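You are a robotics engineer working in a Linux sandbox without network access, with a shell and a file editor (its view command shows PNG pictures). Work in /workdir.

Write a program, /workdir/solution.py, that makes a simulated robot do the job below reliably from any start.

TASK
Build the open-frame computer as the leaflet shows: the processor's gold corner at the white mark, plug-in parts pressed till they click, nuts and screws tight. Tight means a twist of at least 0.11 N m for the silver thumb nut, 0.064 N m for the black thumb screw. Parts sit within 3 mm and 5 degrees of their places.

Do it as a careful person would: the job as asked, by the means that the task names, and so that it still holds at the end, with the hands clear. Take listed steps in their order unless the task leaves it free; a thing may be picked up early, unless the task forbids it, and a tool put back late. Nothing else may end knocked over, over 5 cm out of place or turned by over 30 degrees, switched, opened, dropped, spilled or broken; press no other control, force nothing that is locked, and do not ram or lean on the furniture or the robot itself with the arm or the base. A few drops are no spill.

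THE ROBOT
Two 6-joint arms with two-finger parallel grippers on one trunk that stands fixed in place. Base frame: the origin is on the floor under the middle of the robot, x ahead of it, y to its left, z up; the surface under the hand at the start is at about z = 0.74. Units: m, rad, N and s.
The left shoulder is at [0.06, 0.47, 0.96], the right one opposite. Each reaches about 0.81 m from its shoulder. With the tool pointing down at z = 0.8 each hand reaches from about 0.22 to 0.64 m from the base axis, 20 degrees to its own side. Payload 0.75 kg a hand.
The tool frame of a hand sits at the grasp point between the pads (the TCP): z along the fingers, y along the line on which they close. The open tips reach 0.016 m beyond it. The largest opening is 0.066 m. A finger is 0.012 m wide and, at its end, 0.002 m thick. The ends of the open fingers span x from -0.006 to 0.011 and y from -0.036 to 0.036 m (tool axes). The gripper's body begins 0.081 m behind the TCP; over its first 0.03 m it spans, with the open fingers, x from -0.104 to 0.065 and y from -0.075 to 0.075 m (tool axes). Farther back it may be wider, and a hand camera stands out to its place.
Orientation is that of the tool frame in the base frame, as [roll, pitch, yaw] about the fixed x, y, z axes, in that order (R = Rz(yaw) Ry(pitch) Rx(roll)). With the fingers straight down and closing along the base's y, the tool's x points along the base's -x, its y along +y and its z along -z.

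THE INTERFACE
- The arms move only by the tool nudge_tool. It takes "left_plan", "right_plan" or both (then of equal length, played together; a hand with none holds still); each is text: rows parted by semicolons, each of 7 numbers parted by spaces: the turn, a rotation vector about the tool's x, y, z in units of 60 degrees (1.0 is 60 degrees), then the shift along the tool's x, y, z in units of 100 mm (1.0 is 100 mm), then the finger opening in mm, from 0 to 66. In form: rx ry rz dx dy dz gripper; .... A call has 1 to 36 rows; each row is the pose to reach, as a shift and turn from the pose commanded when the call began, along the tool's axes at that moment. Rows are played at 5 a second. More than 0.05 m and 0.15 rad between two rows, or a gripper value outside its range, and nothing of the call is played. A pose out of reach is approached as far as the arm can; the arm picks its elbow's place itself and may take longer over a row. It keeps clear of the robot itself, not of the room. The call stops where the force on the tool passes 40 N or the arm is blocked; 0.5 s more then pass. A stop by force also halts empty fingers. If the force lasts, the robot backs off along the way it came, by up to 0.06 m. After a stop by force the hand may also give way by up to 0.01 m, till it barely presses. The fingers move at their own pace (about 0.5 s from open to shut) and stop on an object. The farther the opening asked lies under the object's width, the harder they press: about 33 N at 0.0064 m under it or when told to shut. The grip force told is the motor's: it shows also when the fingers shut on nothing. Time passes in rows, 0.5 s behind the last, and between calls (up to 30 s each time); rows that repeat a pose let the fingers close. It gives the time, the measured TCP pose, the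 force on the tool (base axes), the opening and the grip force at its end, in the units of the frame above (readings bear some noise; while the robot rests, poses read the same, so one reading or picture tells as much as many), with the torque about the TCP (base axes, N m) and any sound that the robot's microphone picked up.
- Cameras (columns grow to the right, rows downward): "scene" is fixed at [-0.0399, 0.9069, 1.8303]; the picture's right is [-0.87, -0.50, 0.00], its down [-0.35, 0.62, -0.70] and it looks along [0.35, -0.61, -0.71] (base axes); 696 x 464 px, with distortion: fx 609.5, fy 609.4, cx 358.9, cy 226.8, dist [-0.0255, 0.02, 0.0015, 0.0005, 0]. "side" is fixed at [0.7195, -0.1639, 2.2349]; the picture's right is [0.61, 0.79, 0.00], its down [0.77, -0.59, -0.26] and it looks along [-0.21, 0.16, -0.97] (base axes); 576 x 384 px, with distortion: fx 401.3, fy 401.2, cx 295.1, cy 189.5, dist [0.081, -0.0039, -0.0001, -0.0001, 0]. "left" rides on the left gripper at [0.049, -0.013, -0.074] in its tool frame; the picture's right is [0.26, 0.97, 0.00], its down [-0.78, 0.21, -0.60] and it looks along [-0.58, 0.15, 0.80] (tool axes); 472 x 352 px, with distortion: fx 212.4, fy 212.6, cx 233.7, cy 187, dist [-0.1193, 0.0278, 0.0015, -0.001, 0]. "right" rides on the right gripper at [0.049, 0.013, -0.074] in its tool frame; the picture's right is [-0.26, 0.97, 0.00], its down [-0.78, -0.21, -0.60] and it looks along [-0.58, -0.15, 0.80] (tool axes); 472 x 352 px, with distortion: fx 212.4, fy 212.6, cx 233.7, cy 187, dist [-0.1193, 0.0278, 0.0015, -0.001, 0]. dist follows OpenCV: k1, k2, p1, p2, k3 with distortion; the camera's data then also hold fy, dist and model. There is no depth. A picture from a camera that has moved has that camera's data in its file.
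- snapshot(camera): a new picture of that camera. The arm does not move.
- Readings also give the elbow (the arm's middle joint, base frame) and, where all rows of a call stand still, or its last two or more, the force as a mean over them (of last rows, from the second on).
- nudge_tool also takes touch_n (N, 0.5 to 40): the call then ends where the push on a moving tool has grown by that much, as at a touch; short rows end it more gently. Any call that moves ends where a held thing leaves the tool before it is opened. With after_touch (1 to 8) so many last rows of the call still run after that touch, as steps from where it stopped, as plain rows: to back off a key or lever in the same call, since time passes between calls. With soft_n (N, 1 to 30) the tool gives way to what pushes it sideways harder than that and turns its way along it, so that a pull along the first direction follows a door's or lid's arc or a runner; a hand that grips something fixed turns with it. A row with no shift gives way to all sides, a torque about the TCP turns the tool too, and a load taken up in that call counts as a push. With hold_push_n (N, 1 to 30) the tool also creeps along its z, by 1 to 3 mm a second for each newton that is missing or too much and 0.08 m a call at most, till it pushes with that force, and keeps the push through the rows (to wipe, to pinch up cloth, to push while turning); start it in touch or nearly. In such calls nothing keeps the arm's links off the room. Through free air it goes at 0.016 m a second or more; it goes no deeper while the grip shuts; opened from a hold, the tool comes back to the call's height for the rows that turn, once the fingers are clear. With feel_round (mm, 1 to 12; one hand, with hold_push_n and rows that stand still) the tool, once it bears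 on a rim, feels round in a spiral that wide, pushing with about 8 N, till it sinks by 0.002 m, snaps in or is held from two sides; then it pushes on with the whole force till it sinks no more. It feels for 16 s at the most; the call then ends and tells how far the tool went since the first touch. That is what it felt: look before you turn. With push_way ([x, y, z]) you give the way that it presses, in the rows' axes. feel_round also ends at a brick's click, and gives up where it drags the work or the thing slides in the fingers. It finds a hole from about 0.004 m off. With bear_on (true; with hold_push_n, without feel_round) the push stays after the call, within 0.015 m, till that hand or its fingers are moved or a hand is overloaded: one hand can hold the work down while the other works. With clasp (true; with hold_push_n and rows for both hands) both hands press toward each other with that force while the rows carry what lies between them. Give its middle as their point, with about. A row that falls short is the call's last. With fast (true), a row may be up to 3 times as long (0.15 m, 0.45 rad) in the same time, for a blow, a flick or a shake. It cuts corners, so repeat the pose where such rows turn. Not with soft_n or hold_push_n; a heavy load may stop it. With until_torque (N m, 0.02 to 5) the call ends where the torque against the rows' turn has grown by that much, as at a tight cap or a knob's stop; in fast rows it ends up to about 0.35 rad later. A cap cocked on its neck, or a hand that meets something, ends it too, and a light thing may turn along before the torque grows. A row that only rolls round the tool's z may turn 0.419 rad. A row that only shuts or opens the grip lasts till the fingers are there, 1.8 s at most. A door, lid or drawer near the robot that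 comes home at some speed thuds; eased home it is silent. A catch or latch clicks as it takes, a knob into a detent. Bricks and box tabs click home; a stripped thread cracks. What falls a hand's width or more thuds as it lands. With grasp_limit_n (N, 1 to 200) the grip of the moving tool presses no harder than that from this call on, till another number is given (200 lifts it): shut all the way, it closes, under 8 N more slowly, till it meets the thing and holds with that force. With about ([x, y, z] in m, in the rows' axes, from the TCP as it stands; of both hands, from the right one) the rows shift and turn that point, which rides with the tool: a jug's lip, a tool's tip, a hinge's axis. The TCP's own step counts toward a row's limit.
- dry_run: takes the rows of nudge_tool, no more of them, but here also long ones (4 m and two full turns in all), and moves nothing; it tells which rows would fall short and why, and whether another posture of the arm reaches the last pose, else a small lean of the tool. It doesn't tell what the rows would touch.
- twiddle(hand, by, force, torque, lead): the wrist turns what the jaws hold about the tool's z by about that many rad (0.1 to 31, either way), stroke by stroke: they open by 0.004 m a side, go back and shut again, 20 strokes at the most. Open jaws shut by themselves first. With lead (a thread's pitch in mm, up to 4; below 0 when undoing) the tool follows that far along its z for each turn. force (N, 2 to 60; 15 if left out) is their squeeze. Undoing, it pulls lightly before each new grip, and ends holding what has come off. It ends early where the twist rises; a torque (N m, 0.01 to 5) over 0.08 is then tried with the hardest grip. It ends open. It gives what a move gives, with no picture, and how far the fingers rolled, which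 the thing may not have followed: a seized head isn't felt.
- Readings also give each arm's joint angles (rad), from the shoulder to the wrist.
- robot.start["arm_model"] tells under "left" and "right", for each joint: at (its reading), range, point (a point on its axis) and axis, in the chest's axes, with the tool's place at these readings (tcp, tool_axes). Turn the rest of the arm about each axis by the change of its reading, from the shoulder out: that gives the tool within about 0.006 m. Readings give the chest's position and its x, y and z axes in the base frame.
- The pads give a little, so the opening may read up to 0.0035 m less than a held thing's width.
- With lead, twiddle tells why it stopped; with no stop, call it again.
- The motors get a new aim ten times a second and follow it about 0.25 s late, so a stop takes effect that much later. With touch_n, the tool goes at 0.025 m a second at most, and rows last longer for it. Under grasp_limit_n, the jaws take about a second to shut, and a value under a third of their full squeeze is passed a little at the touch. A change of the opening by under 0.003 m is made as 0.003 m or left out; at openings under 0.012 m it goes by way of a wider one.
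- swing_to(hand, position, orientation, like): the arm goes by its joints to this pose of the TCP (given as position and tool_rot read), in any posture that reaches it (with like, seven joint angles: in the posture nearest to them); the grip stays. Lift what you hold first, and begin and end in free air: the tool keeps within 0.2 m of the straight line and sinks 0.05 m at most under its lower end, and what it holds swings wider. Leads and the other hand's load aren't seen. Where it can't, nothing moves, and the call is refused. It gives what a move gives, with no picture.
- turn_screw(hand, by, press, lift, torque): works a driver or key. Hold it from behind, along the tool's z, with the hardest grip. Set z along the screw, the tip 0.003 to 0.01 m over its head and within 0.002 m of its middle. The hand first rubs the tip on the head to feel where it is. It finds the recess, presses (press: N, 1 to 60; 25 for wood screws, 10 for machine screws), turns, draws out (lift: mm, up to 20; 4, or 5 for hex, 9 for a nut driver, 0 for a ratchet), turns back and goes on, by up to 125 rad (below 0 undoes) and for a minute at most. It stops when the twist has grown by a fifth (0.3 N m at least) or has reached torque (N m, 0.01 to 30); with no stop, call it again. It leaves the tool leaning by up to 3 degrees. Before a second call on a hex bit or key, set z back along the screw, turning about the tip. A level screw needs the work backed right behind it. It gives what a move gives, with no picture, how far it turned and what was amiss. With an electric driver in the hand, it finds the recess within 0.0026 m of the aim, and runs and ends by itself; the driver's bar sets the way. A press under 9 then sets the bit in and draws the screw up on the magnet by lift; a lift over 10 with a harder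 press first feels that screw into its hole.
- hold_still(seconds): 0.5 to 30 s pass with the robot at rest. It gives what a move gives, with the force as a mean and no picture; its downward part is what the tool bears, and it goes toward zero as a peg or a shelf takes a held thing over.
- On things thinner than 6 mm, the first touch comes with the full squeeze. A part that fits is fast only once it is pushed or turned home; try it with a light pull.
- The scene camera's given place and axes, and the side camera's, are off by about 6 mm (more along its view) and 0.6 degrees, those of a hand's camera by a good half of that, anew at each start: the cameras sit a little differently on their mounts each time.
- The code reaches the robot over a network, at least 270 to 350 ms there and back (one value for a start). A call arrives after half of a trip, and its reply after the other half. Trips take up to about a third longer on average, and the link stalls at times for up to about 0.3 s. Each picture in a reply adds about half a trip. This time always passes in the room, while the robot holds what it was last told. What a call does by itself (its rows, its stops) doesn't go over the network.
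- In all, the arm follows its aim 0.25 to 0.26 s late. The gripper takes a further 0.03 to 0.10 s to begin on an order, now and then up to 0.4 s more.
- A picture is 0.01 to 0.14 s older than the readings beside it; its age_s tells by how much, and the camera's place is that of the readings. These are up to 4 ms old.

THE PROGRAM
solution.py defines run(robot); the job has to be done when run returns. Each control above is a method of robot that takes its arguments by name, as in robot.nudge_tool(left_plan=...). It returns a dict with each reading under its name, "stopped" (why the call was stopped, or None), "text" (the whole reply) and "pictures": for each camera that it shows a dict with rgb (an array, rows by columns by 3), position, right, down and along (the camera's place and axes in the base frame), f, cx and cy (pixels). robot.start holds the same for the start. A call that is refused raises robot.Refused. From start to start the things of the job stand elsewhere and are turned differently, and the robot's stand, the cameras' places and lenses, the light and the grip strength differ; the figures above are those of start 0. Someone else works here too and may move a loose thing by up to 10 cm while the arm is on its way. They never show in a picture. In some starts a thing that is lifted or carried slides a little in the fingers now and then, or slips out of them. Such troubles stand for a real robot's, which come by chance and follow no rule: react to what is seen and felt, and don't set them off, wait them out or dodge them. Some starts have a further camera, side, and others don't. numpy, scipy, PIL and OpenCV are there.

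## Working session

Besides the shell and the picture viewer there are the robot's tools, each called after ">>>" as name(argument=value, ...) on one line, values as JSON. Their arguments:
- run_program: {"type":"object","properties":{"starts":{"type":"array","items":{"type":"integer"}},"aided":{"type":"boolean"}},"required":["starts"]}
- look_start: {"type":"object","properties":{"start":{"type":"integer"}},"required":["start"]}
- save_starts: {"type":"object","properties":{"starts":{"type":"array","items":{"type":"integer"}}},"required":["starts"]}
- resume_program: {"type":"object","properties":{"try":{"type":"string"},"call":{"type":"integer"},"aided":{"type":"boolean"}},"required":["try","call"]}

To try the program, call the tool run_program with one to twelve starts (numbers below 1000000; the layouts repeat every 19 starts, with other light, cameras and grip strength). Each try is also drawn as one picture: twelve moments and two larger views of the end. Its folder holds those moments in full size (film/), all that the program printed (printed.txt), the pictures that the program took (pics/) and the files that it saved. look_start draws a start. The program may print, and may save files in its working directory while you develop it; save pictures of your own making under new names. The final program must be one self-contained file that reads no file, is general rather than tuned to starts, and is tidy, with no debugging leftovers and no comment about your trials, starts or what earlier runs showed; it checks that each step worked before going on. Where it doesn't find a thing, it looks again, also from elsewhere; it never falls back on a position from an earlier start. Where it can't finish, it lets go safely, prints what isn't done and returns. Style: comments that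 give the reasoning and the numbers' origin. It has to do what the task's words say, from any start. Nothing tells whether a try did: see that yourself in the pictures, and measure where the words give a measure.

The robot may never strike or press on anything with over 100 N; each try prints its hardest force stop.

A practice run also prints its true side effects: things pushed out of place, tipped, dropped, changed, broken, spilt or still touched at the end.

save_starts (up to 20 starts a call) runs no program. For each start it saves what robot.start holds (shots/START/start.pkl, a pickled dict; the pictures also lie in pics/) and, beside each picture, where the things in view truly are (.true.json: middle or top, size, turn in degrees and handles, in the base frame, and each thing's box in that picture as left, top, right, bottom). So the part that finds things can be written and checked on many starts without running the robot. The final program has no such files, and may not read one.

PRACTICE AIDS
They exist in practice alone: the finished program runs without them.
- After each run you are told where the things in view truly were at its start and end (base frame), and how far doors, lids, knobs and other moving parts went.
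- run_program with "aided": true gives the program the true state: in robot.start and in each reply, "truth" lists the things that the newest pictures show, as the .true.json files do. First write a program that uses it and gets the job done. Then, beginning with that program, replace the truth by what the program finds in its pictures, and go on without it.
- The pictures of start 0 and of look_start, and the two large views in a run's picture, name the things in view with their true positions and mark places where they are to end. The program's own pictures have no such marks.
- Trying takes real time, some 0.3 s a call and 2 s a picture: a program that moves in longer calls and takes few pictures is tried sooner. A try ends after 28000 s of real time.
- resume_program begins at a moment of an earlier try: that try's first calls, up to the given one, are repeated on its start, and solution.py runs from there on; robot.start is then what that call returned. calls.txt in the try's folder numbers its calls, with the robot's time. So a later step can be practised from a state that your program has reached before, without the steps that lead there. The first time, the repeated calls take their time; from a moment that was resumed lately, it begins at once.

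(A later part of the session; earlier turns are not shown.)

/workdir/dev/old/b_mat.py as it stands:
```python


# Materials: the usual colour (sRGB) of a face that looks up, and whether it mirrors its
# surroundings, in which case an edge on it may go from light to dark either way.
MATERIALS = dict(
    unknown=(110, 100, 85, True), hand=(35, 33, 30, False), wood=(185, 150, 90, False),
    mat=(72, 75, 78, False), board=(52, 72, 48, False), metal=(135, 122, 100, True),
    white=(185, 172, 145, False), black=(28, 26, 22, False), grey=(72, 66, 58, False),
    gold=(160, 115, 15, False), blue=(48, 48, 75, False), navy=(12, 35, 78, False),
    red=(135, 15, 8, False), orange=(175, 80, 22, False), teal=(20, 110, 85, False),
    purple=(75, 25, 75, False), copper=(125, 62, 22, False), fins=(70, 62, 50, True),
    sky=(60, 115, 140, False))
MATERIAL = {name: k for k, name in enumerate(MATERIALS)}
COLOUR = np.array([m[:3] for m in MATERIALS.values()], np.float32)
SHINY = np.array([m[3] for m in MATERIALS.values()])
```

```bash
cd /workdir; cat src/a_geom.py src/b_mat.py | cut -c1-200 | head -330
```

```text
import collections
import contextlib
import functools
import itertools

import cv2
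import numpy as np
from scipy.ndimage import gaussian_filter1d, map_coordinates
from scipy.spatial import ConvexHull
from scipy.spatial.transform import Rotation

MM = 0.001
DEG = np.pi / 180
X, Y, Z = np.eye(3)
RANDOM = np.random.default_rng(0)
TABLE = 0.74


# ----------------------------------------------------------------------------------------------
# Poses: 4 x 4 matrices in metres. A small change of a pose is six numbers, a shift and a
# rotation vector, both in the parent's axes and about the pose's own origin.
# ----------------------------------------------------------------------------------------------

def norm(v):
    return float(np.linalg.norm(v))


def unit(v):
    return np.asarray(v, float) / norm(v)


def turn(w):
    return Rotation.from_rotvec(np.array(w, float)).as_matrix()


def turn_of(R):
    return Rotation.from_matrix(R).as_rotvec()


def spin(axis, angle):
    """Rotation matrices about a coordinate axis, for one angle or an array of them."""
    R = np.zeros(np.shape(angle) + (3, 3))
    i, j = (axis + 1) % 3, (axis + 2) % 3
    R[..., axis, axis] = 1
    R[..., i, i] = R[..., j, j] = np.cos(angle)
    R[..., j, i], R[..., i, j] = np.sin(angle), -np.sin(angle)
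    return R


def rx(degrees):
    return spin(0, degrees * DEG)


def ry(degrees):
    return spin(1, degrees * DEG)


def rz(degrees):
    return spin(2, degrees * DEG)


def pose(R=np.eye(3), p=(0, 0, 0)):
    T = np.zeros(np.broadcast_shapes(np.shape(R)[:-2], np.shape(p)[:-1]) + (4, 4))
    T[..., :3, :3], T[..., :3, 3], T[..., 3, 3] = R, p, 1
    return T


def at(x, y, z, R=np.eye(3)):
    """A pose whose place is given in millimetres."""
    return pose(R, np.array([x, y, z]) * MM)


def inv(T):
    back = T[..., :3, :3].swapaxes(-1, -2)
    return pose(back, -(back @ T[..., :3, 3:])[..., 0])


def apply(T, points):
    """One point or several, carried by one pose or by each of several."""
    turned = np.asarray(points) @ T[..., :3, :3].swapaxes(-1, -2)
    return turned + (T[..., :3, 3] if np.ndim(points) == 1 else T[..., None, :3, 3])


def moved(T, shift):
    return pose(T[..., :3, :3], T[..., :3, 3] + shift)


def turned(T, w, centre):
    """The pose after a turn about a point."""
    return pose(turn(w), centre) @ moved(T, -np.asarray(centre))


def changed(T, d):
    return pose(turn(d[..., 3:]) @ T[..., :3, :3], T[..., :3, 3] + d[..., :3])


def change(A, B):
    """The change that takes pose A to pose B."""
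    return np.r_[B[:3, 3] - A[:3, 3], turn_of(B[:3, :3] @ A[:3, :3].T)]


def lever(r):
    """Carries a small change to a point that lies r away on the same rigid body."""
    A = np.eye(6)
    A[:3, 3:] = [[0, r[2], -r[1]], [-r[2], 0, r[0]], [r[1], -r[0], 0]]
    return A


def both(R):
    return np.kron(np.eye(2), R)


def spread(shift, angle):
    """The covariance of a pose from standard deviations in mm and degrees (one or three each)."""
    return np.diag(np.r_[np.ones(3) * shift * MM, np.ones(3) * angle * DEG] ** 2)


def angle_between(a, b):
    return float(np.arccos(np.clip(unit(a) @ unit(b), -1, 1)))


def aligning(a, b):
    """The smallest rotation that takes direction a to direction b."""
    return Rotation.align_vectors([b], [a])[0].as_matrix()


# ----------------------------------------------------------------------------------------------
# Shapes: every thing is a list of convex solids, each the hull of its corners (mm) and a material.
# ----------------------------------------------------------------------------------------------

def box(material, x, y, z):
    """Each of x, y, z is a range, or a half width about zero."""
    spans = [(-s, s) if np.isscalar(s) else s for s in (x, y, z)]
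    return [(np.array(list(itertools.product(*spans)), float), material)]


def prism(material, outline, span, axis=2):
    """A convex outline in the other two axes, drawn out along one axis."""
    return [(np.array([np.insert(np.array(p, float), axis, h) for h in span for p in outline]), material)]


def rod(material, centre, radius, span, axis=2, end_radius=None, sides=16):
    """A cylinder, or with end_radius a cone."""
    a = (np.arange(sides) + 0.5) * 2 * np.pi / sides
    ring = np.c_[np.cos(a), np.sin(a)] / np.cos(np.pi / sides) ** 0.5
    radii = radius, radius if end_radius is None else end_radius
    return [(np.vstack([np.insert(ring * r + centre, axis, h, axis=1) for r, h in zip(radii, span)]), material)]


def placed(solids, *shifts):
    return [(points + shift, material) for shift in shifts for points, material in solids]


def mirrored(solids, *axes):
    for axis in axes:
        solids = solids + [(points * np.where(np.arange(3) == axis, -1, 1), m) for points, m in solids]
    return solids


def fence(material, x, y, wall, z):
    """Four walls round a pocket of these half widths."""
    return mirrored(box(material, (x, x + wall), y + wall, z), 0) + mirrored(box(material, x, (y, y + wall), z), 1)


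def thinned(points, spacing):
    return points[np.unique(np.floor(points / spacing + 0.37).astype(int), axis=0, return_index=True)[1]]


class Shape:
    """Solids prepared for ray casting, distance tests and edge tracking."""
    REACH, GRID = 30 * MM, 2.5 * MM  # of the table of distances

    def __init__(self, solids):
        self.solids, self.corners = solids, [points * MM for points, _ in solids]
        self.material = np.array([MATERIAL[m] for _, m in solids])
        self.points = np.vstack(self.corners)
        self.low = np.array([c.min(0) for c in self.corners])
        self.high = np.array([c.max(0) for c in self.corners])
        self.centre = (self.low.min(0) + self.high.max(0)) / 2
        self.radius = norm(self.high.max(0) - self.centre)
        planes, edges, skin, first = [], [], [], 0
        for k, corners in enumerate(self.corners):
            hull = ConvexHull(corners)
            eq = hull.equations
            planes.append(eq[np.unique(eq.round(5), axis=0, return_index=True)[1]])
            for i, j in zip(*np.nonzero(hull.neighbors > np.arange(len(eq))[:, None])):
                other = hull.neighbors[i, j]
                if eq[i, :3] @ eq[other, :3] < 0.9999:
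                    edges.append((*(np.delete(hull.simplices[i], j) + first), k, *eq[i, :3], *eq[other, :3]))
            skin += [(*corners[s].ravel(), *e[:3], k) for s, e in zip(hull.simplices, eq)]
            first += len(corners)
        most = max(len(p) for p in planes)
        self.planes = np.array([p[np.arange(most) % len(p)] for p in planes], np.float32)
        self.skin = np.array(skin)
        self.sample_edges(np.array(edges))

    def sample_edges(self, edges, step=1.5 * MM):
        """Points along the edges; the golden-ratio rank thins them evenly at any viewing distance."""
        ends = edges[:, :2].astype(int)
        along = self.points[ends[:, 1]] - self.points[ends[:, 0]]
        length = np.linalg.norm(along, axis=1)
        count = np.clip(np.round(length / step), 1, 200).astype(int)
        e = np.repeat(np.arange(len(edges)), count)
        share = np.concatenate([(np.arange(n) + 0.5) / n for n in count])
        point = self.points[ends[e, 0]] + along[e] * share[:, None]
        bare = self.distance(point, MM) > -0.05 * MM
        e = e[bare]
        self.edge_ends, self.edge_share, self.edge_point = ends[e], share[bare], point[bare]
        self.edge_step = (along / count[:, None])[e]
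        self.edge_faces = edges[e, 3:].reshape(-1, 2, 3)
        self.edge_solid = edges[e, 2].astype(int)
        self.edge_rank = np.arange(len(e)) * 0.618034 % 1

    def surface(self, count):
        """Random points of the outer surface: places, normals, materials and the area each stands for."""
        corners = self.skin[:, :9].reshape(-1, 3, 3)
        area = np.linalg.norm(np.cross(corners[:, 1] - corners[:, 0], corners[:, 2] - corners[:, 0]), axis=1) / 2
        k = np.searchsorted(np.cumsum(area), (np.arange(count) + 0.5) / count * area.sum())
        point = np.einsum('nk,nkd->nd', np.random.default_rng(1).dirichlet(np.ones(3), count), corners[k])
        normal = self.skin[k, 9:12]
        bare = self.distance(point + normal * 0.1 * MM, MM) > 0
        return point[bare], normal[bare], self.material[self.skin[k[bare], 12].astype(int)], area.sum() / count

    def distance(self, points, reach):
        """How far each point is outside the shape (negative inside), up to reach."""
        result = np.full(len(points), reach)
        close = np.nonzero(((points > self.low.min(0) - reach) & (points < self.high.max(0) + reach)).all(1))[0]
        if len(close):
            p = points[close].astype(np.float32)
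            near = np.ones((len(p), len(self.low)), bool)
            for a in range(3):
                near &= (p[:, a, None] > self.low[:, a] - reach) & (p[:, a, None] < self.high[:, a] + reach)
            i, k = np.nonzero(near)
            planes = self.planes[k]
            np.minimum.at(result, close[i], (np.einsum('nfd,nd->nf', planes[..., :3], p[i]) + planes[..., 3]).max(1))
        return result

    def field(self):
        """The same distances on a grid, for testing many poses at once."""
        low, high = self.low.min(0) - self.REACH, self.high.max(0) + self.REACH
        grid = max(self.GRID, self.radius / 100)
        axes = [np.arange(a, b + grid, grid, dtype=np.float32) for a, b in zip(low, high)]
        field = np.full([len(a) for a in axes], self.REACH, np.float32)
        for planes, a, b in zip(self.planes, self.low - self.REACH, self.high + self.REACH):
            window = tuple(slice(*np.searchsorted(axes[k], [a[k], b[k]])) for k in range(3))
            x, y, z = np.ix_(*(axis[w] for axis, w in zip(axes, window)))
            outside = functools.reduce(np.maximum, (p[0] * x + p[1] * y + p[3] + p[2] * z
                                                    for p in np.unique(planes, axis=0)))
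            np.minimum(field[window], outside, out=field[window])
        return field, low, grid

    def gap(self, points):
        field, low, grid = self.field
        cells = (points.reshape(-1, 3) - low) / grid
        return map_coordinates(field, cells.T, order=1, cval=self.REACH).reshape(points.shape[:-1])

    def outline(self):
        return self.points[ConvexHull(self.points).vertices]

    def samples(self):
        """Surface points as from surface, then 60 directions and which points each of them sees."""
        points, normals, materials, area = self.surface(150 if self.radius < 0.03 else 420)
        k = np.arange(60) + 0.5
        ways = spin(2, k * 2.39996) @ spin(1, np.arccos(1 - k / 30)) @ Z
        visible = np.ones((len(ways), len(points)), bool)
        for row, eye in zip(visible, self.centre + ways * 5 * self.radius):
            hit, depth, *_ = self.cast(eye, points + normals * 0.3 * MM - eye)
            row[hit[depth < 1]] = False
        return points, normals, materials, area, ways, visible

    def cloud(self, spacing):
        """Points on the corners, edges and faces, about that far apart."""
        return thinned(np.vstack([self.points, self.edge_point, self.surface(4000)[0]]), spacing)

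    def cast(self, eye, rays):
        """First hits of rays from one point: which rays hit, how far along, the solid and the normal."""
        rays = rays.astype(np.float32)
        with np.errstate(divide='ignore', invalid='ignore'):
            enter, leave = np.float32(0), np.float32(np.inf)
            for a in range(3):
                t0, t1 = ((end[:, a] - eye[a]).astype(np.float32) / rays[:, a, None] for end in (self.low, self.high))
                enter, leave = np.maximum(enter, np.minimum(t0, t1)), np.minimum(leave, np.maximum(t0, t1))
            i, k = np.nonzero(enter <= leave)
            slope = np.einsum('nfd,nd->nf', self.planes[k, :, :3], rays[i])
            t = -(self.planes[..., :3] @ eye + self.planes[..., 3]).astype(np.float32)[k] / slope
        entries = np.where(slope < 0, t, -np.inf)
        enter, leave = entries.max(1), np.where(slope >= 0, t, np.inf).min(1)
        hits = np.nonzero((enter <= leave) & (enter > 0))[0]
        hits = hits[np.lexsort((enter[hits], i[hits]))]
        hits = hits[np.unique(i[hits], return_index=True)[1]]
        return i[hits], enter[hits], k[hits], self.planes[k[hits], entries[hits].argmax(1), :3]
# Materials, as measured in the hands' pictures on faces that look up: log brightness, redness and
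# yellowness (see opponent), how much the first and the other two vary, and whether the material
# mirrors its surroundings, in which case an edge on it may go from light to dark either way.
MATERIALS = dict(
    unknown=(4.4, 0.12, 0.35, 0.6, 0.3, 1), hand=(3.4, 0.12, 0.33, 0.35, 0.09, 0), wood=(4.85, 0.23, 0.68, 0.25, 0.07, 0),
    mat=(4.35, -0.06, -0.01, 0.28, 0.06, 0), board=(4.05, -0.28, 0.19, 0.28, 0.11, 0), metal=(4.65, 0.08, 0.27, 0.4, 0.11, 1),
    white=(4.88, 0.06, 0.22, 0.33, 0.07, 0), black=(3.55, 0.08, 0.2, 0.35, 0.09, 0), grey=(4.0, 0.05, 0.17, 0.35, 0.08, 0),
    gold=(4.3, 0.35, 1.35, 0.4, 0.22, 0), blue=(4.03, -0.09, -0.35, 0.25, 0.1, 0), navy=(3.85, -0.58, -0.82, 0.3, 0.25, 0),
    red=(3.72, 1.5, 1.05, 0.3, 0.28, 0), orange=(4.5, 0.79, 1.22, 0.25, 0.2, 0), teal=(4.45, -0.7, -0.13, 0.3, 0.22, 0),
    purple=(4.05, 0.48, -0.29, 0.25, 0.18, 0), copper=(4.2, 0.7, 1.35, 0.35, 0.22, 0), fins=(4.25, 0.1, 0.27, 0.45, 0.13, 1),
    sky=(4.3, -0.25, -0.1, 0.36, 0.22, 0))
MATERIAL = {name: k for k, name in enumerate(MATERIALS)}
COLOUR, SCATTER, SHINY = np.split(np.array(list(MATERIALS.values()), np.float32), [3, 5], axis=1)
SHINY = SHINY[:, 0] > 0
```

```bash
cd /workdir; cat src/c_parts.py
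```

```text
# ----------------------------------------------------------------------------------------------
# The things. Sizes (mm) are measured from close pictures. Each is drawn as it stands in the
# finished computer: x away from the robot, the cards' rail toward -y, the origin at its foot.
# ----------------------------------------------------------------------------------------------

def slot(length, inner, outer, top):
    """A white slot along y."""
    return fence('white', inner, length - 2, outer - inner, (18.7, top)) + box('grey', inner, length - 2, (18.7, 20.7))


def crosswise(solids):
    return [(points[:, [1, 0, 2]], material) for points, material in solids]


def bracket(y):
    """A card's metal end plate, and the tab on it whose screw hole lies at y."""
    return placed(box('metal', (-1.8, 18.2), (-9.5, 12.5), (104.5, 106)) + box('metal', (-1.8, 18.2), (12.5, 13.5), (8.4, 106))
                  + rod('black', (8.1, 0), 2.8, (104.4, 106.1), sides=12), (0, y, 0))


def fan_housing(sides=24):
    """A square with a round hole, cut into convex pieces."""
    a = np.arange(sides + 1) * 2 * np.pi / sides
    way = np.c_[np.cos(a), np.sin(a)]
    inner, outer = way * 43.1 + (0, 46), way / np.abs(way).max(1, keepdims=True) * 46 + (0, 46)
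    return sum((prism('white', [*inner[k:k + 2], *outer[k:k + 2]], (-12.5, 12.5), axis=0) for k in range(sides)), [])


def cradle(thickness):
    """Two posts that hold a card upright."""
    return box('mat', (-7.2, -4.5), 6, (6, 43)) + box('mat', (thickness + 1, thickness + 4), 6, (6, 43))


# The frame's origin lies on the table under the middle of the processor's socket.
FRAME = Shape(
    box('metal', (-78.9, 183), (-139.8, 184.4), (0, 8.8)) + box('board', (-69.2, 173), (-101.4, 141.5), (10.4, 18.7))
    + box('grey', 23.5, 23.5, (18.7, 21.2)) + box('gold', 17.8, 17.8, (21.2, 21.4))
    + mirrored(box('white', (20.7, 23.6), (11.7, 23.6), (21.2, 24)) + box('white', (11.7, 20.7), (20.7, 23.6), (21.2, 24)), 0, 1)
    + mirrored(rod('metal', (0, 44), 5.4, (18.7, 23.6)) + rod('metal', (0, 44), 1.9, (23, 36.7), sides=12), 1)
    + prism('white', [(-39, 39), (-21.1, 39), (-39, 21.1)], (18.7, 18.9))
    + placed(rod('white', (-43.9, 30), 2.8, (18.7, 23.8), sides=12) + box('grey', (-62.7, -52.7), (25, 35.1), (18.7, 23.8)),
             *[(0, -13 * k, 0) for k in range(7)])
    + placed(box('blue', 11.1, 39.6, (18.7, 21.3))
             + mirrored(box('black', 14.4, (41.2, 43.3), (18.7, 24.7))
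                        + mirrored(box('black', (11.5, 14.4), (30, 41.2), (18.7, 24.7)), 0), 1), (53, 0, 0))
    + placed(slot(48, 2.8, 4.3, 25.8), (90, -8, 0)) + placed(slot(16.1, 2.8, 4.3, 25.8), (153, -39.8, 0))
    + placed(crosswise(slot(69.3, 2, 4.5, 24.7)) + mirrored(box('white', (67.2, 69.8), 1.2, (18.7, 33.9)), 0),
             (5, 92.2, 0), (5, 118.2, 0))
    + box('metal', (114.6, 155.1), (85.2, 125.2), (18.7, 23.3)) + box('metal', (-62, 44.9), (-102.7, -81.6), (18.7, 45.6))
    + placed(fence('black', 36.3, 4.7, 3.6, (9, 29.4)), (115, 166.1, 0))
    + box('metal', (67, 183), (-128.5, -106.7), (111.3, 123))
    + placed(box('metal', 5.7, 6.5, (9, 111.3)), (74, -117.6, 0), (176.8, -117.6, 0))
    + placed(rod('black', (0, -116.6), 2, (123, 123.1), sides=12), (98, 0, 0), (160.5, 0, 0))
    + placed(rod('white', (0, 0), 3.4, (18.7, 19.2), sides=12), *itertools.product((-62.8, 69.8, 166.7), (-69.8, 135.1), [0])))

LEFT_TRAY = Shape(
    box('mat', 150, 115, (0, 6)) + placed(box('mat', 12, 12, (6, 14)), (-115, 55, 0))
    + placed(fence('mat', 13.8, 47.6, 2.2, (6, 17.2)), (10, 50, 0)) + placed(fence('mat', 17.8, 18.5, 2, (6, 13)), (114.5, 50, 0))
    + placed(fence('mat', 36.5, 4.8, 2, (6, 26.4)), (100, -75, 0))
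    + placed(mirrored(box('mat', 14.5, (41.5, 43.5), (6, 9)) + mirrored(box('mat', (12.5, 14.5), (31, 41.5), (6, 9)), 0), 1), (-55, 55, 0))
    + placed(fence('mat', 68.8, 1.8, 1.8, (6, 15.2)), (-50, -40, 0), (-50, -88, 0)))

RIGHT_TRAY = Shape(
    box('mat', 150, 115, (0, 6)) + placed(box('mat', 11.8, 34.8, (6, 17)), (-115.8, -55, 0))
    + placed(rod('mat', (0, 0), 1.6, (6, 13.5), sides=8), (-120, 85, 0), (-120, 35, 0))
    + placed(box('mat', 16, 30, (6, 14)), (-50, 45, 0))
    + placed(cradle(12.6), (20.1, -59.8, 0), (20.1, 25.5, 0)) + placed(cradle(33.9), (90.6, -56.9, 0), (90.6, 82.8, 0)))

PROCESSOR = Shape(
    box('board', 20, 20, (0, 1.8)) + prism('gold', [(-20, 20), (-20, 10), (-10, 20)], (0.5, 1.9))
    + prism('metal', [(17.1, 17.1), (17.1, -17.1), (-17.1, -17.1), (-17.1, 10.4), (-10.4, 17.1)], (1.6, 5)))

SOCKET_FRAME = Shape(mirrored(box('red', (18.5, 27), 55, (0, 6)), 0)
                     + mirrored(box('red', 18.5, (18.5, 55), (0, 6)) + rod('black', (0, 44), 2.6, (5, 6.1), sides=12), 1))

NUT = Shape(rod('metal', (0, 0), 8.7, (3.2, 14)) + rod('metal', (0, 0), 5.8, (0, 3.2), end_radius=8.7)
            + rod('black', (0, 0), 2.1, (-0.1, 14.1), sides=12))

SHIELD = Shape(box('gold', 11, 40, (0, 5.5)) + placed(box('gold', 1, 40, (5.5, 13)), *[(5 * k, 0, 0) for k in range(-2, 3)]))

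MEMORY = Shape(box('board', 66.6, 0.8, (0, 35.3)) + box('navy', 62.1, 3.5, (9.4, 39.3)) + box('white', 51, 3.4, (39.3, 39.5)))

COOLER = Shape(
    box('fins', 22, 46, (34, 119)) + box('grey', 22, 46, (119, 120.5)) + box('copper', 17, 17, (0, 12))
    + placed(mirrored(rod('copper', (0, 26), 3, (120.5, 122), sides=12) + rod('copper', (0, 26), 2.8, (22.6, 34), sides=8)
                      + prism('copper', [(14, 12), (15.2, 10.5), (28.8, 22.6), (23.2, 24.6)], (-2.8, 2.8), axis=0), 1),
             (-11, 0, 0), (0, 0, 0), (11, 0, 0))
    + mirrored(box('black', (-51, -12), (46.5, 49.5), (28, 63)) + box('black', (-51, -22), (36, 46.5), (28, 31))
               + box('black', (-51, -49), (39, 46.5), (31, 63)), 1))

FAN = Shape(fan_housing() + rod('white', (0, 46), 16.9, (-11.3, 12.5), axis=0) + rod('sky', (0, 46), 42, (-6.2, 2.5), axis=0))

SOUND_CARD = Shape(bracket(-76.8) + box('teal', (-2.8, -0.8), (-57.4, 47.9), (16.7, 79)) + box('gold', 0.85, 12.5, (0, 8.6))
                   + box('black', 0.8, (-63.3, 49.6), (8.6, 80.5)) + box('teal', (0.8, 12.4), (-60.6, 49.6), (13, 80.5)))

GRAPHICS_CARD = Shape(
    bracket(-108.6) + box('orange', (-3, -0.8), (-89.4, 74.6), (16.8, 104.8)) + box('black', 0.8, (-95.1, 75.5), (8.6, 106))
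    + box('orange', (0.8, 33.6), (-92.2, 75.5), (12.8, 105.5)) + box('gold', 0.85, 45, (0, 8.6))
    + rod('black', (0, 59.3), 39.9, (30, 33.7), axis=0, sides=24) + rod('orange', (0, 59.3), 15.3, (30, 33.9), axis=0))

SCREW = Shape(rod('black', (0, 0), 7, (13, 23)) + rod('black', (0, 0), 4, (10, 13), sides=12)
              + rod('metal', (0, 0), 2, (0, 10), sides=12))

DISK = Shape(box('purple', 35, 3.5, (0, 100)) + box('white', 27.6, 3.6, (37.2, 88.5)))

# Two bystanders that are tall enough to be in the way: an A3 sheet that leans back by 30 degrees, and a cloth.
LEAFLET = Shape(prism('white', [(0, 0), (148, 257), (152, 255), (150, 0)], (-212, 212), axis=1))
CLOTH = Shape(rod('teal', (0, 0), 105, (0, 45)) + rod('teal', (0, 0), 105, (45, 90), end_radius=60))

# In the base frame: the table, and the plate that the arms stand on with their two pedestals.
TABLE_TOP = Shape(box('wood', (200, 1050), 800, (700, 740)))
STAND = Shape(box('hand', (-50, 188), 640, (740, 832))
              + mirrored(rod('hand', (60, 470), 110, (832, 850)) + rod('hand', (60, 470), 65, (850, 990)), 1))

# The hand in its tool frame; the finger is drawn shut, on the +y side.
FINGER = ([(np.array([(-1.1, 0, 16), (9.3, 0, 16), (-1.1, 0.2, 16), (9.3, 0.2, 16), (-22.9, 6, -45), (26.5, 6, -45),
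                      (20.6, 28.7, -45), (-19, 28.7, -45)]), 'hand')]
          + rod('hand', (16.7, -51.4), 11.5, (6.1, 24.7), axis=1) + box('hand', (-23, 22), (6.5, 25), (-81, -45)))
PAD = box('hand', (-6, 10), (0, 3), (8, 16))
BODY = Shape(box('hand', (-20, 25), 76, (-104, -80)) + box('hand', (25, 68), 30, (-100, -70))
             + box('hand', (-32, 17), 22, (-130, -82)) + box('hand', (-110, -32), 27, (-138, -95))
             + rod('hand', (0, 0), 33, (-230, -130), sides=8))


@functools.lru_cache(maxsize=8)
def fingers(opening_mm):
    return Shape(mirrored(placed(FINGER, (0, opening_mm / 2, 0)), 1))


def pinch(point, across, width, way=-Z, swing=45, beyond=6, price=0.0):
    """Grips on a point (mm) that close along across, and come along way or up to swing degrees off it.

    Each is the hand's pose in the part's frame, the width held and a price. The tips reach beyond mm past the point.
    """
    grips = []
    for angle, side in itertools.product(np.arange(-swing, swing + 1, 7.5), (1, -1)):
        y, z = side * unit(across), turn(unit(across) * angle * DEG) @ unit(way)
        hand = pose(np.c_[np.cross(y, z), y, z], np.array(point) * MM) @ at(0, 0, beyond - 16)
        if beyond == 0:  # Then it is the corners of a leaning hand's tips that come down to the point.
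            hand = moved(hand, -unit(way) * max(np.array([-6, 6]) * (hand[:3, 0] @ unit(way))) * MM)
        grips.append((hand, width * MM, price + (angle / 40) ** 2))
    return grips


def all_round(grips):
    return [(pose(rz(yaw)) @ hand, width, price) for yaw in range(0, 180, 15) for hand, width, price in grips]


class Part:
    """A kind of thing. rests are its own directions that may point up when it lies loose, likes the turns that leave it as it was."""

    def __init__(self, shape, mass=0.0, rests=(Z,), centre=None, grips=(), likes=(), round=False):
        self.shape, self.mass, self.loose, self.rests, self.round = shape, mass, mass > 0, np.array(rests), round
        self.centre = shape.centre if centre is None else np.array(centre) * MM
        self.likes = np.array([np.eye(4), *(turned(np.eye(4), w, shape.centre) for w in likes)])
        self.grips, self.widths, self.prices = (np.array([grip[k] for grip in grips]) for k in range(3))

    def cloud(self):
        return self.shape.cloud(max(3 * MM, self.shape.radius / 11))


HALF_TURN = [Z * np.pi]
PARTS = {
    'frame': Part(FRAME), 'left tray': Part(LEFT_TRAY), 'right tray': Part(RIGHT_TRAY),
    'leaflet': Part(LEAFLET), 'cloth': Part(CLOTH, round=True),
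    'processor': Part(PROCESSOR, 0.03, grips=pinch((0, 0, 1.4), X, 37, beyond=0) + pinch((0, 0, 1.4), Y, 37, beyond=0)),
    'socket frame': Part(SOCKET_FRAME, 0.03, grips=pinch((0, 0, 3), X, 54, beyond=4), likes=HALF_TURN),
    'nut': Part(NUT, 0.02, (Z, X), grips=all_round(pinch((0, 0, 9), X, 17.4, swing=60, beyond=4)), round=True),
    'heat shield': Part(SHIELD, 0.03, grips=pinch((0, 0, 8), X, 22, beyond=4), likes=HALF_TURN),
    'memory': Part(MEMORY, 0.04, grips=pinch((0, 0, 28), Y, 7, beyond=10), likes=HALF_TURN),
    'cooler': Part(COOLER, 0.3, (unit([0.89, 0, -0.45]), Z, Y, -Y, -X, -Z, unit([0.64, 0, 0.77])), (0, 0, 65),
                   pinch((0, 0, 100), X, 44, beyond=12)),
    'fan': Part(FAN, 0.08, (Z, X, -X), grips=pinch((0, 0, 88), X, 25, beyond=4), likes=[X * np.pi / 2 * k for k in (1, 2, 3)]),
    'sound card': Part(SOUND_CARD, 0.1, (Z, X, -X), grips=pinch((4.8, -5, 64), X, 15.2, beyond=12)),
    'graphics card': Part(GRAPHICS_CARD, 0.3, (X, -X, Z, -Y, unit([1, 0, 1]), unit([-1, 0, 1]), unit([-1, 0, 2])), (15, -10, 58),
                          pinch((15.3, -8, 85), X, 36.6, beyond=12)),
    'screw': Part(SCREW, 0.01, (X, Z, -Z), grips=all_round(pinch((0, 0, 18), X, 14, swing=60, beyond=4)), round=True),
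    'disk': Part(DISK, 0.06, (Z, Y, -Y), grips=pinch((0, 0, 82), Y, 7, beyond=12), likes=HALF_TURN)}
```

```bash
cd /workdir; cat src/d_vision.py
```

```text
# ----------------------------------------------------------------------------------------------
# Pictures, and fitting a shape's edges to them.
# ----------------------------------------------------------------------------------------------

def opponent(rgb):
    """Log brightness and two log colour ratios: a change of light only shifts the first."""
    r, g, b = np.moveaxis(np.log(np.asarray(rgb, np.float32) + 12), -1, 0)
    return np.stack([(r + g + b) / 3, 1.2 * (r - g), 0.6 * (r + g) - 1.2 * b], -1)


def camera_pose(picture):
    axes = np.c_[picture['right'], picture['down'], picture['along']]
    return pose(Rotation.from_matrix(axes).as_matrix(), picture['position'])


class View:
    """A picture without its lens distortion. T is the camera's pose, scene the (shape, pose) pairs in it."""

    def __init__(self, picture):
        height, width = picture['rgb'].shape[:2]
        self.f = picture['f']
        # Barrel distortion squeezes the rim, so the straightened picture needs a border.
        border = 48 if picture['dist'][0] < -0.05 else 0
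        self.size = np.array([width, height]) + 2 * border
        self.middle = np.array([picture['cx'], picture['cy']]) + border
        raw = np.array([[self.f, 0, picture['cx']], [0, picture['fy'], picture['cy']], [0, 0, 1]])
        flat = np.array([[self.f, 0, self.middle[0]], [0, self.f, self.middle[1]], [0, 0, 1]])
        u, v = cv2.initUndistortRectifyMap(raw, np.array(picture['dist'], float), None, flat,
                                           tuple(map(int, self.size)), cv2.CV_32FC1)
        self.rgb = cv2.remap(picture['rgb'], u, v, cv2.INTER_CUBIC, borderMode=cv2.BORDER_REPLICATE)
        self.valid = (u > 2) & (v > 2) & (u < width - 3) & (v < height - 3)
        self.image = opponent(self.rgb)
        self.T, self.scene = camera_pose(picture), {}

    def project(self, points):
        """Pixels and depths of points given in the base frame."""
        p = (points - self.T[:3, 3]) @ self.T[:3, :3]
        return p[..., :2] / np.maximum(p[..., 2:], 1e-3) * self.f + self.middle, p[..., 2]

    def rays(self, pixels):
        """Directions in the base frame, one unit of depth long."""
        flat = (pixels - self.middle) / self.f
        return np.concatenate([flat, np.ones_like(flat[..., :1])], -1) @ self.T[:3, :3].T

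    def lookup(self, plane, pixels):
        u, v = (np.clip(np.rint(pixels[..., a]), 0, self.size[a] - 1).astype(int) for a in (0, 1))
        return plane[v, u]

    def inside(self, pixels):
        return self.lookup(self.valid, pixels) & (pixels >= 0).all(-1) & (pixels < self.size).all(-1)

    def cast(self, pixels, scene):
        """What the scene shows at these pixels: depth, index of the thing (-1: none), material, normal."""
        rays = self.rays(pixels.reshape(-1, 2))
        lengths = np.linalg.norm(rays, axis=1)
        depth, thing = np.full(len(rays), np.inf), np.full(len(rays), -1)
        material, normal = np.zeros(len(rays), int), np.zeros((len(rays), 3))
        for n, (shape, T) in enumerate(scene.values()):
            to_centre = apply(T, shape.centre) - self.T[:3, 3]
            gap = to_centre @ to_centre - shape.radius ** 2
            near = np.nonzero(rays @ to_centre >= (lengths * np.sqrt(gap) if gap > 0 else -np.inf))[0]
            for part in np.array_split(near, 1 + len(near) // 20000) if len(near) else ():
                i, t, solid, face = shape.cast(apply(inv(T), self.T[:3, 3]), rays[part] @ T[:3, :3])
                front = t < depth[part[i]]
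                i = part[i[front]]
                depth[i], thing[i], material[i] = t[front], n, shape.material[solid[front]]
                normal[i] = face[front] @ T[:3, :3].T
        size = pixels.shape[:-1]
        return depth.reshape(size), thing.reshape(size), material.reshape(size), normal.reshape(*size, 3)


def shaded(material, normal):
    """Expected colours: the light comes from above, so upright faces are about a third darker."""
    return COLOUR[material] - (0.35 * (1 - np.maximum(normal[..., 2:], -0.5)) * X).astype(np.float32)


class Edges:
    """The visible edge points of one thing, each with how well the picture fits at offsets across it."""
    HALF, RANGE = 6, 16  # samples on each side: of the expected profile, of the search

    def __init__(self, view, name, T, step, most=700):
        shape = view.scene[name][0]
        scene = {**view.scene, name: (shape, T)}
        self.step = step
        facing = np.einsum('nkd,nd->nk', shape.edge_faces, apply(inv(T), view.T[:3, 3]) - shape.edge_point) > 0
        sharp = (shape.edge_faces[:, 0] * shape.edge_faces[:, 1]).sum(1) < 0.85
        k = np.nonzero(np.where(sharp, facing.any(1), facing[:, 0] != facing[:, 1]))[0]
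        points = apply(T, shape.edge_point[k])
        pixels, depth = view.project(points)
        along = view.project(points + shape.edge_step[k] @ T[:3, :3].T)[0] - pixels
        length = np.linalg.norm(along, axis=1) * (view.inside(pixels) & (depth > 0.02))
        pitch = max(3, 2 * step, length.sum() / (2.5 * most))
        keep = np.nonzero(shape.edge_rank[k] < length / pitch)[0]
        seen = view.cast(pixels[keep], scene)[0] > depth[keep] - 0.7 * MM
        keep = keep[seen]
        along = along[keep] / length[keep, None]
        across = along[:, ::-1] * [1, -1]

        offsets = (np.arange(2 * self.HALF) - self.HALF + 0.5) * step
        far, thing, material, normal = view.cast(pixels[keep, None] + offsets[:, None] * across[:, None], scene)
        own = thing == list(scene).index(name)
        a, b = self.HALF - 1, self.HALF
        same = material[:, a] == material[:, b]
        real = (own[:, a] | own[:, b]) & ~(same & ((normal[:, a] * normal[:, b]).sum(1) > 0.9))
        # Where a hand passes in front, its rough outline could be taken for the thing's.
        real &= ~(~own & (material == MATERIAL['hand']) & (far < depth[keep, None] + 3 * MM)).any(1)
        keep, along, across = keep[real], along[real], across[real]
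        self.index, self.pixels, self.across = k[keep], pixels[keep], across
        self.count = len(keep)
        if self.count == 0:
            return
        # An edge counts by the contrast that it should have; a faint one may show either way round.
        expected = shaded(material[real], normal[real])
        contrast = np.linalg.norm(expected[:, b] - expected[:, a], axis=1)
        self.unsure = (same | SHINY[material[:, a]] | SHINY[material[:, b]])[real]
        self.unsure |= np.abs(expected[:, b, 0] - expected[:, a, 0]) < 0.3
        self.weight = np.clip(contrast / 0.7, 0.2, 1) * np.where(same[real], 0.5, 1)
        self.match(view, along, expected)

        # Pixels across the edge for each metre that the point moves, then for each change of the pose.
        flat = (self.pixels - view.middle) / view.f
        self.pull = np.c_[across, -(across * flat).sum(1)] @ view.T[:3, :3].T * (view.f / depth[keep, None])
        self.J = np.c_[self.pull, np.cross(points[keep] - T[:3, 3], self.pull)]

    def match(self, view, along, expected):
        """Correlates the expected change of colour across each edge with the picture's, at every offset."""
        step, reach = self.step, self.HALF + self.RANGE
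        offsets = (np.arange(2 * reach) - reach + 0.5) * step
        line = self.pixels[:, None] + offsets[:, None] * self.across[:, None]
        image = cv2.GaussianBlur(view.image, (0, 0), max(0.5, 0.8 * step))
        profile = sum(cv2.remap(image, (line + along[:, None] * s * max(1, step)).astype(np.float32), None,
                                cv2.INTER_LINEAR, borderMode=cv2.BORDER_REPLICATE) for s in (-1, 0, 1)) / 3
        slope = np.lib.stride_tricks.sliding_window_view(np.diff(profile, axis=1), 2 * self.HALF - 1, axis=1)
        taps = np.arange(2 * self.HALF - 1) - self.HALF + 1
        window, blur = np.exp(-taps ** 2 / 32), max(1, 0.95 / step)
        # The cameras blur hue about twice as much as brightness.
        wanted = np.stack([gaussian_filter1d(np.diff(expected[..., c], axis=1), max(blur, width / step), axis=1, mode='constant')
                           for c, width in enumerate((0, 1.5, 1.5))], -1)
        bump = np.exp(-taps ** 2 / (2 * blur ** 2))
        # A contrast of about 0.12 in log units is where an edge begins to stand out of the grain.
        energy = np.sqrt(np.einsum('nsct,t->ns', slope ** 2, window) + 0.12 ** 2 / (3.5 * blur))

        def matched(channels):
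            pattern = wanted[..., channels]
            return (np.einsum('nsct,ntc->ns', slope[:, :, channels], pattern * window[:, None])
                    / np.sqrt(np.einsum('ntc,t->n', pattern ** 2, window) + 0.03 ** 2)[:, None])
        # Where it is unsure which side is brighter, any step of brightness will do if the hue does not speak against it.
        hue = matched(slice(1, 3))
        loose = (slope[:, :, 0] @ (bump * window)) ** 2 / (bump ** 2 @ window) + hue * np.abs(hue)
        fit = np.maximum(matched(slice(0, 3)), np.sqrt(np.maximum(loose, 0)) * self.unsure[:, None])
        self.fit = np.clip(fit / energy, 0, 1) ** 3

        # The nearest peak of the fit for each offset, to a fraction of a sample.
        f, grid = self.fit, np.arange(2 * self.RANGE + 1)
        left, mid, right = f[:, :-2], f[:, 1:-1], f[:, 2:]
        top = (mid >= left) & (mid > right) & (mid > 0.1)
        self.peak_at = (grid[1:-1] - self.RANGE + 0.5 * (right - left) / (2 * mid - left - right + 1e-6)) * step
        self.peak = mid * top

    def score(self, changes):
        """The summed fit after each of many changes of the pose."""
        k = np.rint(changes @ self.J.T / self.step).astype(int) + self.RANGE
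        inside = (k >= 0) & (k <= 2 * self.RANGE)
        return np.where(inside, self.fit[np.arange(self.count), np.clip(k, 0, 2 * self.RANGE)], 0.1) @ self.weight

    def targets(self, offsets, width):
        """For points at these offsets: the offset of the edge that each belongs to, and how sure that is."""
        vote = self.peak * np.exp(-0.5 * np.minimum(((self.peak_at - offsets[:, None]) / width) ** 2, 60))
        best = (np.arange(self.count), vote.argmax(1))
        return self.peak_at[best], vote[best] * self.weight


class Fit:
    """The pose of one thing in one view, from a guess T with covariance cov."""
    # Neighbouring edge points err alike, so each counts as if it were good to only this many pixels.
    PIXEL = 1.6

    def __init__(self, view, name, T, cov):
        self.T, self.info, self.quality, self.weight = T, np.zeros((6, 6)), 0.0, 0.0
        prior = np.linalg.inv(cov)
        edges = Edges(view, name, T, 1.0, 300)
        if edges.count < 8:
            return
        doubt = np.sqrt(np.einsum('ni,ij,nj->n', edges.J, cov, edges.J).mean())
        steps = [s for s, least in ((3.0, 14), (2.0, 6), (1.0, 1.5)) if doubt > least] + [0.7, 0.5]
        for step in steps:
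            edges = Edges(view, name, self.T, step, 400 if step >= 1 else 700)
            if edges.count < 8:
                self.T, self.info = T, np.zeros((6, 6))
                return
            so_far = change(T, self.T)
            starts = self.scatter(edges, prior, so_far) if step >= 1 else [np.zeros(6)]
            results = [self.polish(edges, prior, so_far, d) for d in starts]
            _, d, self.info, sure = max(results, key=lambda r: r[0])
            self.T = changed(self.T, d)
        self.weight = edges.weight.sum()
        self.quality = sure.sum() / self.weight

    @staticmethod
    def scatter(edges, prior, so_far):
        """Random changes within the prior and the edges' search range; the best are starts for polishing."""
        cov = np.linalg.inv(prior + edges.J.T @ edges.J / edges.count / (0.3 * edges.RANGE * edges.step) ** 2)
        root = np.linalg.cholesky(cov)
        best = np.zeros((1, 6))
        for size in (1.2, 0.5, 0.25):
            tries = np.vstack([best, best[RANDOM.integers(len(best), size=700)]
                               + RANDOM.normal(size=(700, 6)) @ root.T * size])
            merit = edges.score(tries) - np.einsum('ni,ij,nj->n', tries + so_far, prior, tries + so_far)
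            best = tries[np.argsort(-merit)[:12]]
        return [np.zeros(6), *best[:9:3]]

    def polish(self, edges, prior, so_far, d):
        for width in np.array([2.5, 2, 1.6, 1.4, 1.2, 1.2]) * max(edges.step, 0.7):
            target, sure = edges.targets(edges.J @ d, width)
            weighted = edges.J.T * sure / (self.PIXEL * max(edges.step, 1)) ** 2
            info = weighted @ edges.J
            d = np.linalg.solve(info + prior, weighted @ target - prior @ so_far)
        return sure.sum() - (d + so_far) @ prior @ (d + so_far), d, info, sure


# ----------------------------------------------------------------------------------------------
# Finding a thing whose pose is not known: by how well its colours explain the pictures.
# ----------------------------------------------------------------------------------------------

class Evidence:
    """For each pixel: how much better (log odds) a material explains it than the known scene does."""
    CELL = 3  # the known scene is drawn this much coarser than the picture

    def __init__(self, view):
        self.view, self.T, self.gains = view, view.T, {}
        self.image = cv2.GaussianBlur(view.image, (0, 0), 0.6)
        # The picture's own spread of colours stands for whatever else may be in it.
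        bins = np.clip((self.image - [2.4, -2.4, -2.4]) / [0.2, 0.12, 0.12], 0, 39).astype(int) @ [1600, 40, 1]
        counts = np.bincount(bins[view.valid], minlength=64000).reshape(40, 40, 40) / view.valid.sum()
        for axis in range(3):
            counts = gaussian_filter1d(counts, 1.5, axis)
        self.anything = np.log(counts.ravel() / (0.2 * 0.12 ** 2) + 0.01).astype(np.float32)[bins]

        cells = np.stack(np.meshgrid(*(np.arange(self.CELL // 2, n, self.CELL) for n in view.size)), -1).astype(float)
        depth, thing, material, _ = view.cast(cells, view.scene)
        self.depth = self.enlarged(cv2.erode(np.minimum(depth, 9).astype(np.float32), np.ones((2, 2))))
        self.depth[~view.valid] = 0
        self.known = self.anything - 2.5 * self.enlarged((thing >= 0).astype(np.float32))
        for m in np.unique(material[thing >= 0]):
            near = self.enlarged(cv2.dilate((material == m).astype(np.uint8), np.ones((3, 3)))) > 0
            self.known[near] = np.maximum(self.known[near], self.likeness(m, self.image[near]))

    def enlarged(self, cells):
        return cv2.resize(cells, tuple(map(int, self.view.size)), interpolation=cv2.INTER_NEAREST)

    @staticmethod
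    def likeness(material, colours):
        """Log density of colours on a material. Shade makes it darker, and the darker, the greyer it reads."""
        mean, (bright, hue) = COLOUR[material], SCATTER[material]
        light = colours[..., 0] - mean[0]
        vivid = np.maximum(1 - 12 * np.exp(-colours[..., :1]), 0.2) / (1 - 12 * np.exp(-mean[0]))
        off = (light / np.where(light < 0, 2 * bright, bright)) ** 2
        off += (((colours[..., 1:] - mean[1:] * vivid) / [hue, 1.4 * hue]) ** 2).sum(-1)
        return -3.5 * np.log1p(off / 5) - np.log(33 * bright * hue ** 2)

    def gain(self, material):
        if material not in self.gains:
            # Metal may mirror what lies round it, so it is never ruled out for looking like its background.
            gain = np.maximum(self.likeness(material, self.image), self.anything - 3.5) - self.known
            self.gains[material] = np.clip(gain, -0.7 if SHINY[material] else -3, 3).astype(np.float32)
        return self.gains[material]

    def at(self, points, materials):
        """The gains at points (..., n, 3) of these materials, the points' depths, and which of them are in sight."""
        p = ((points - self.T[:3, 3]) @ self.T[:3, :3]).astype(np.float32)
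        depth = np.maximum(p[..., 2], 0.02)
        u, v = (np.clip(p[..., a] / depth * self.view.f + self.view.middle[a] + 0.5, 0, self.view.size[a] - 1).astype(int)
                for a in (0, 1))
        gains = np.empty_like(depth)
        for m in np.unique(materials):
            gains[..., materials == m] = self.gain(m)[v[..., materials == m], u[..., materials == m]]
        return gains, depth, depth < self.depth[v, u] + 0.012

    def score(self, shape, poses):
        """For each pose: the summed gain over the pixels that the shape covers, and their number."""
        points, normals, materials, area, ways, visible = shape.samples
        eye = apply(inv(poses), self.T[:3, 3])
        gains, depth, seen = self.at(apply(poses, points), materials)
        facing = np.maximum(eye @ normals.T - (points * normals).sum(1), 0)
        pixels = facing * area * self.view.f ** 2 / depth ** 3 * seen * visible[((eye - shape.centre) @ ways.T).argmax(1)]
        return (gains * pixels).sum(1), pixels.sum(1)


def resting(shape, R, xy, lift):
    """Poses with these turns, the shape's middle over xy and its lowest point this high above the table."""
    middle = R @ shape.centre
    return pose(R, np.c_[xy - middle[:, :2], TABLE + lift - (R[:, 2] @ shape.outline.T).min(1)])


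def apart(part, poses, T):
    """How far (in its radii) a part in each of these poses is from pose T, given its symmetry."""
    shape = part.shape
    marks = shape.centre + shape.radius * (np.array([Z, -Z]) if part.round else np.vstack([np.eye(3), -np.eye(3)]))
    gaps = apply(poses, marks)[..., None, :, :] - apply(T @ part.likes, marks)
    return np.linalg.norm(gaps, axis=-1).max(-1).min(-1) / shape.radius


def distinct(part, poses, count):
    """The first few poses that differ clearly from those before them."""
    kept, free = [], np.ones(len(poses), bool)
    while free.any() and len(kept) < count:
        kept.append(free.argmax())
        free &= apart(part, poses, poses[kept[-1]]) > 0.45
    return kept


def seeds(shape, evidence, region, count):
    """Places in region ((x, y) to (x, y)) where a shape's colours gather, seen at about the height of its middle."""
    step = max(2 * MM, shape.radius / 12)
    grid = np.stack(np.meshgrid(*(np.arange(a, b, step) for a, b in zip(*region))), -1)
    points = np.insert(grid, 2, TABLE + 4 * MM + (shape.high.max(0) - shape.low.min(0)).min() / 2, axis=2)[..., None, :]
    materials = np.unique(shape.samples[2])
    heat, sights = 0, 1
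    for e in evidence:
        gains, _, seen = e.at(np.repeat(points, len(materials), 2), materials)
        heat, sights = heat + gains.max(2) * seen[..., 0], sights + seen[..., 0]
    # A patch that is much larger than the thing, like the floor beyond the table, is no sign of it.
    heat, size = heat / sights, shape.radius / step
    heat = cv2.GaussianBlur(heat, (0, 0), 0.3 * size) - 0.7 * np.maximum(cv2.GaussianBlur(heat, (0, 0), 1.2 * size), 0)
    peaks = heat >= cv2.dilate(heat, np.ones((int(size) | 1,) * 2))
    return grid[peaks][np.argsort(-heat[peaks])[:count]]


def search(part, evidence, seed, count, yaws):
    """The likeliest poses of a part near a seed, with their scores."""
    shape = part.shape

    def merit(poses):
        # Near views count by the area seen, not by their many pixels.
        return sum(e.score(shape, poses)[0] * (norm(poses[0, :3, 3] - e.T[:3, 3]) / e.view.f) ** 2
                   for e in evidence) / (np.pi * shape.radius ** 2)

    turns = np.array([rz(yaw) @ aligning(up, Z) for up in part.rests
                      for yaw in (yaws[:1] if part.round and abs(up[2]) > 0.99 else yaws)])
    R = np.tile(turns, (1 + 500 // len(turns), 1, 1))
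    xy = seed + RANDOM.normal(size=(len(R), 2)) * 0.2 * shape.radius
    lift = RANDOM.uniform(0, 6 * MM, len(R)) * part.loose
    # Each of the best climbs by ever smaller random steps, while the field narrows.
    for size, climbers in ((1, 4), (0.8, 3), (0.6, 2), (0.45, 2), (0.3, 1), (0.2, 1), (0.12, 1), (0, 1)):
        poses = resting(shape, R, xy, lift)
        scores = merit(poses)
        order = np.argsort(-scores)
        order = order[distinct(part, poses[order], climbers * count)]
        k = np.repeat(order, 90 // (climbers + 2))
        noise = RANDOM.normal(size=(len(k), 6)) * size * (np.diff(k, prepend=-1) == 0)[:, None]
        R = turn(noise[:, :3] * [0.1 * part.loose, 0.1 * part.loose, 0.15]) @ R[k]
        xy = xy[k] + noise[:, 3:5] * 0.15 * shape.radius
        lift = np.clip(lift[k] + noise[:, 5] * 0.1 * shape.radius * part.loose, 0, max(8 * MM, 0.1 * shape.radius))
    return [(scores[k], poses[k]) for k in order]
```

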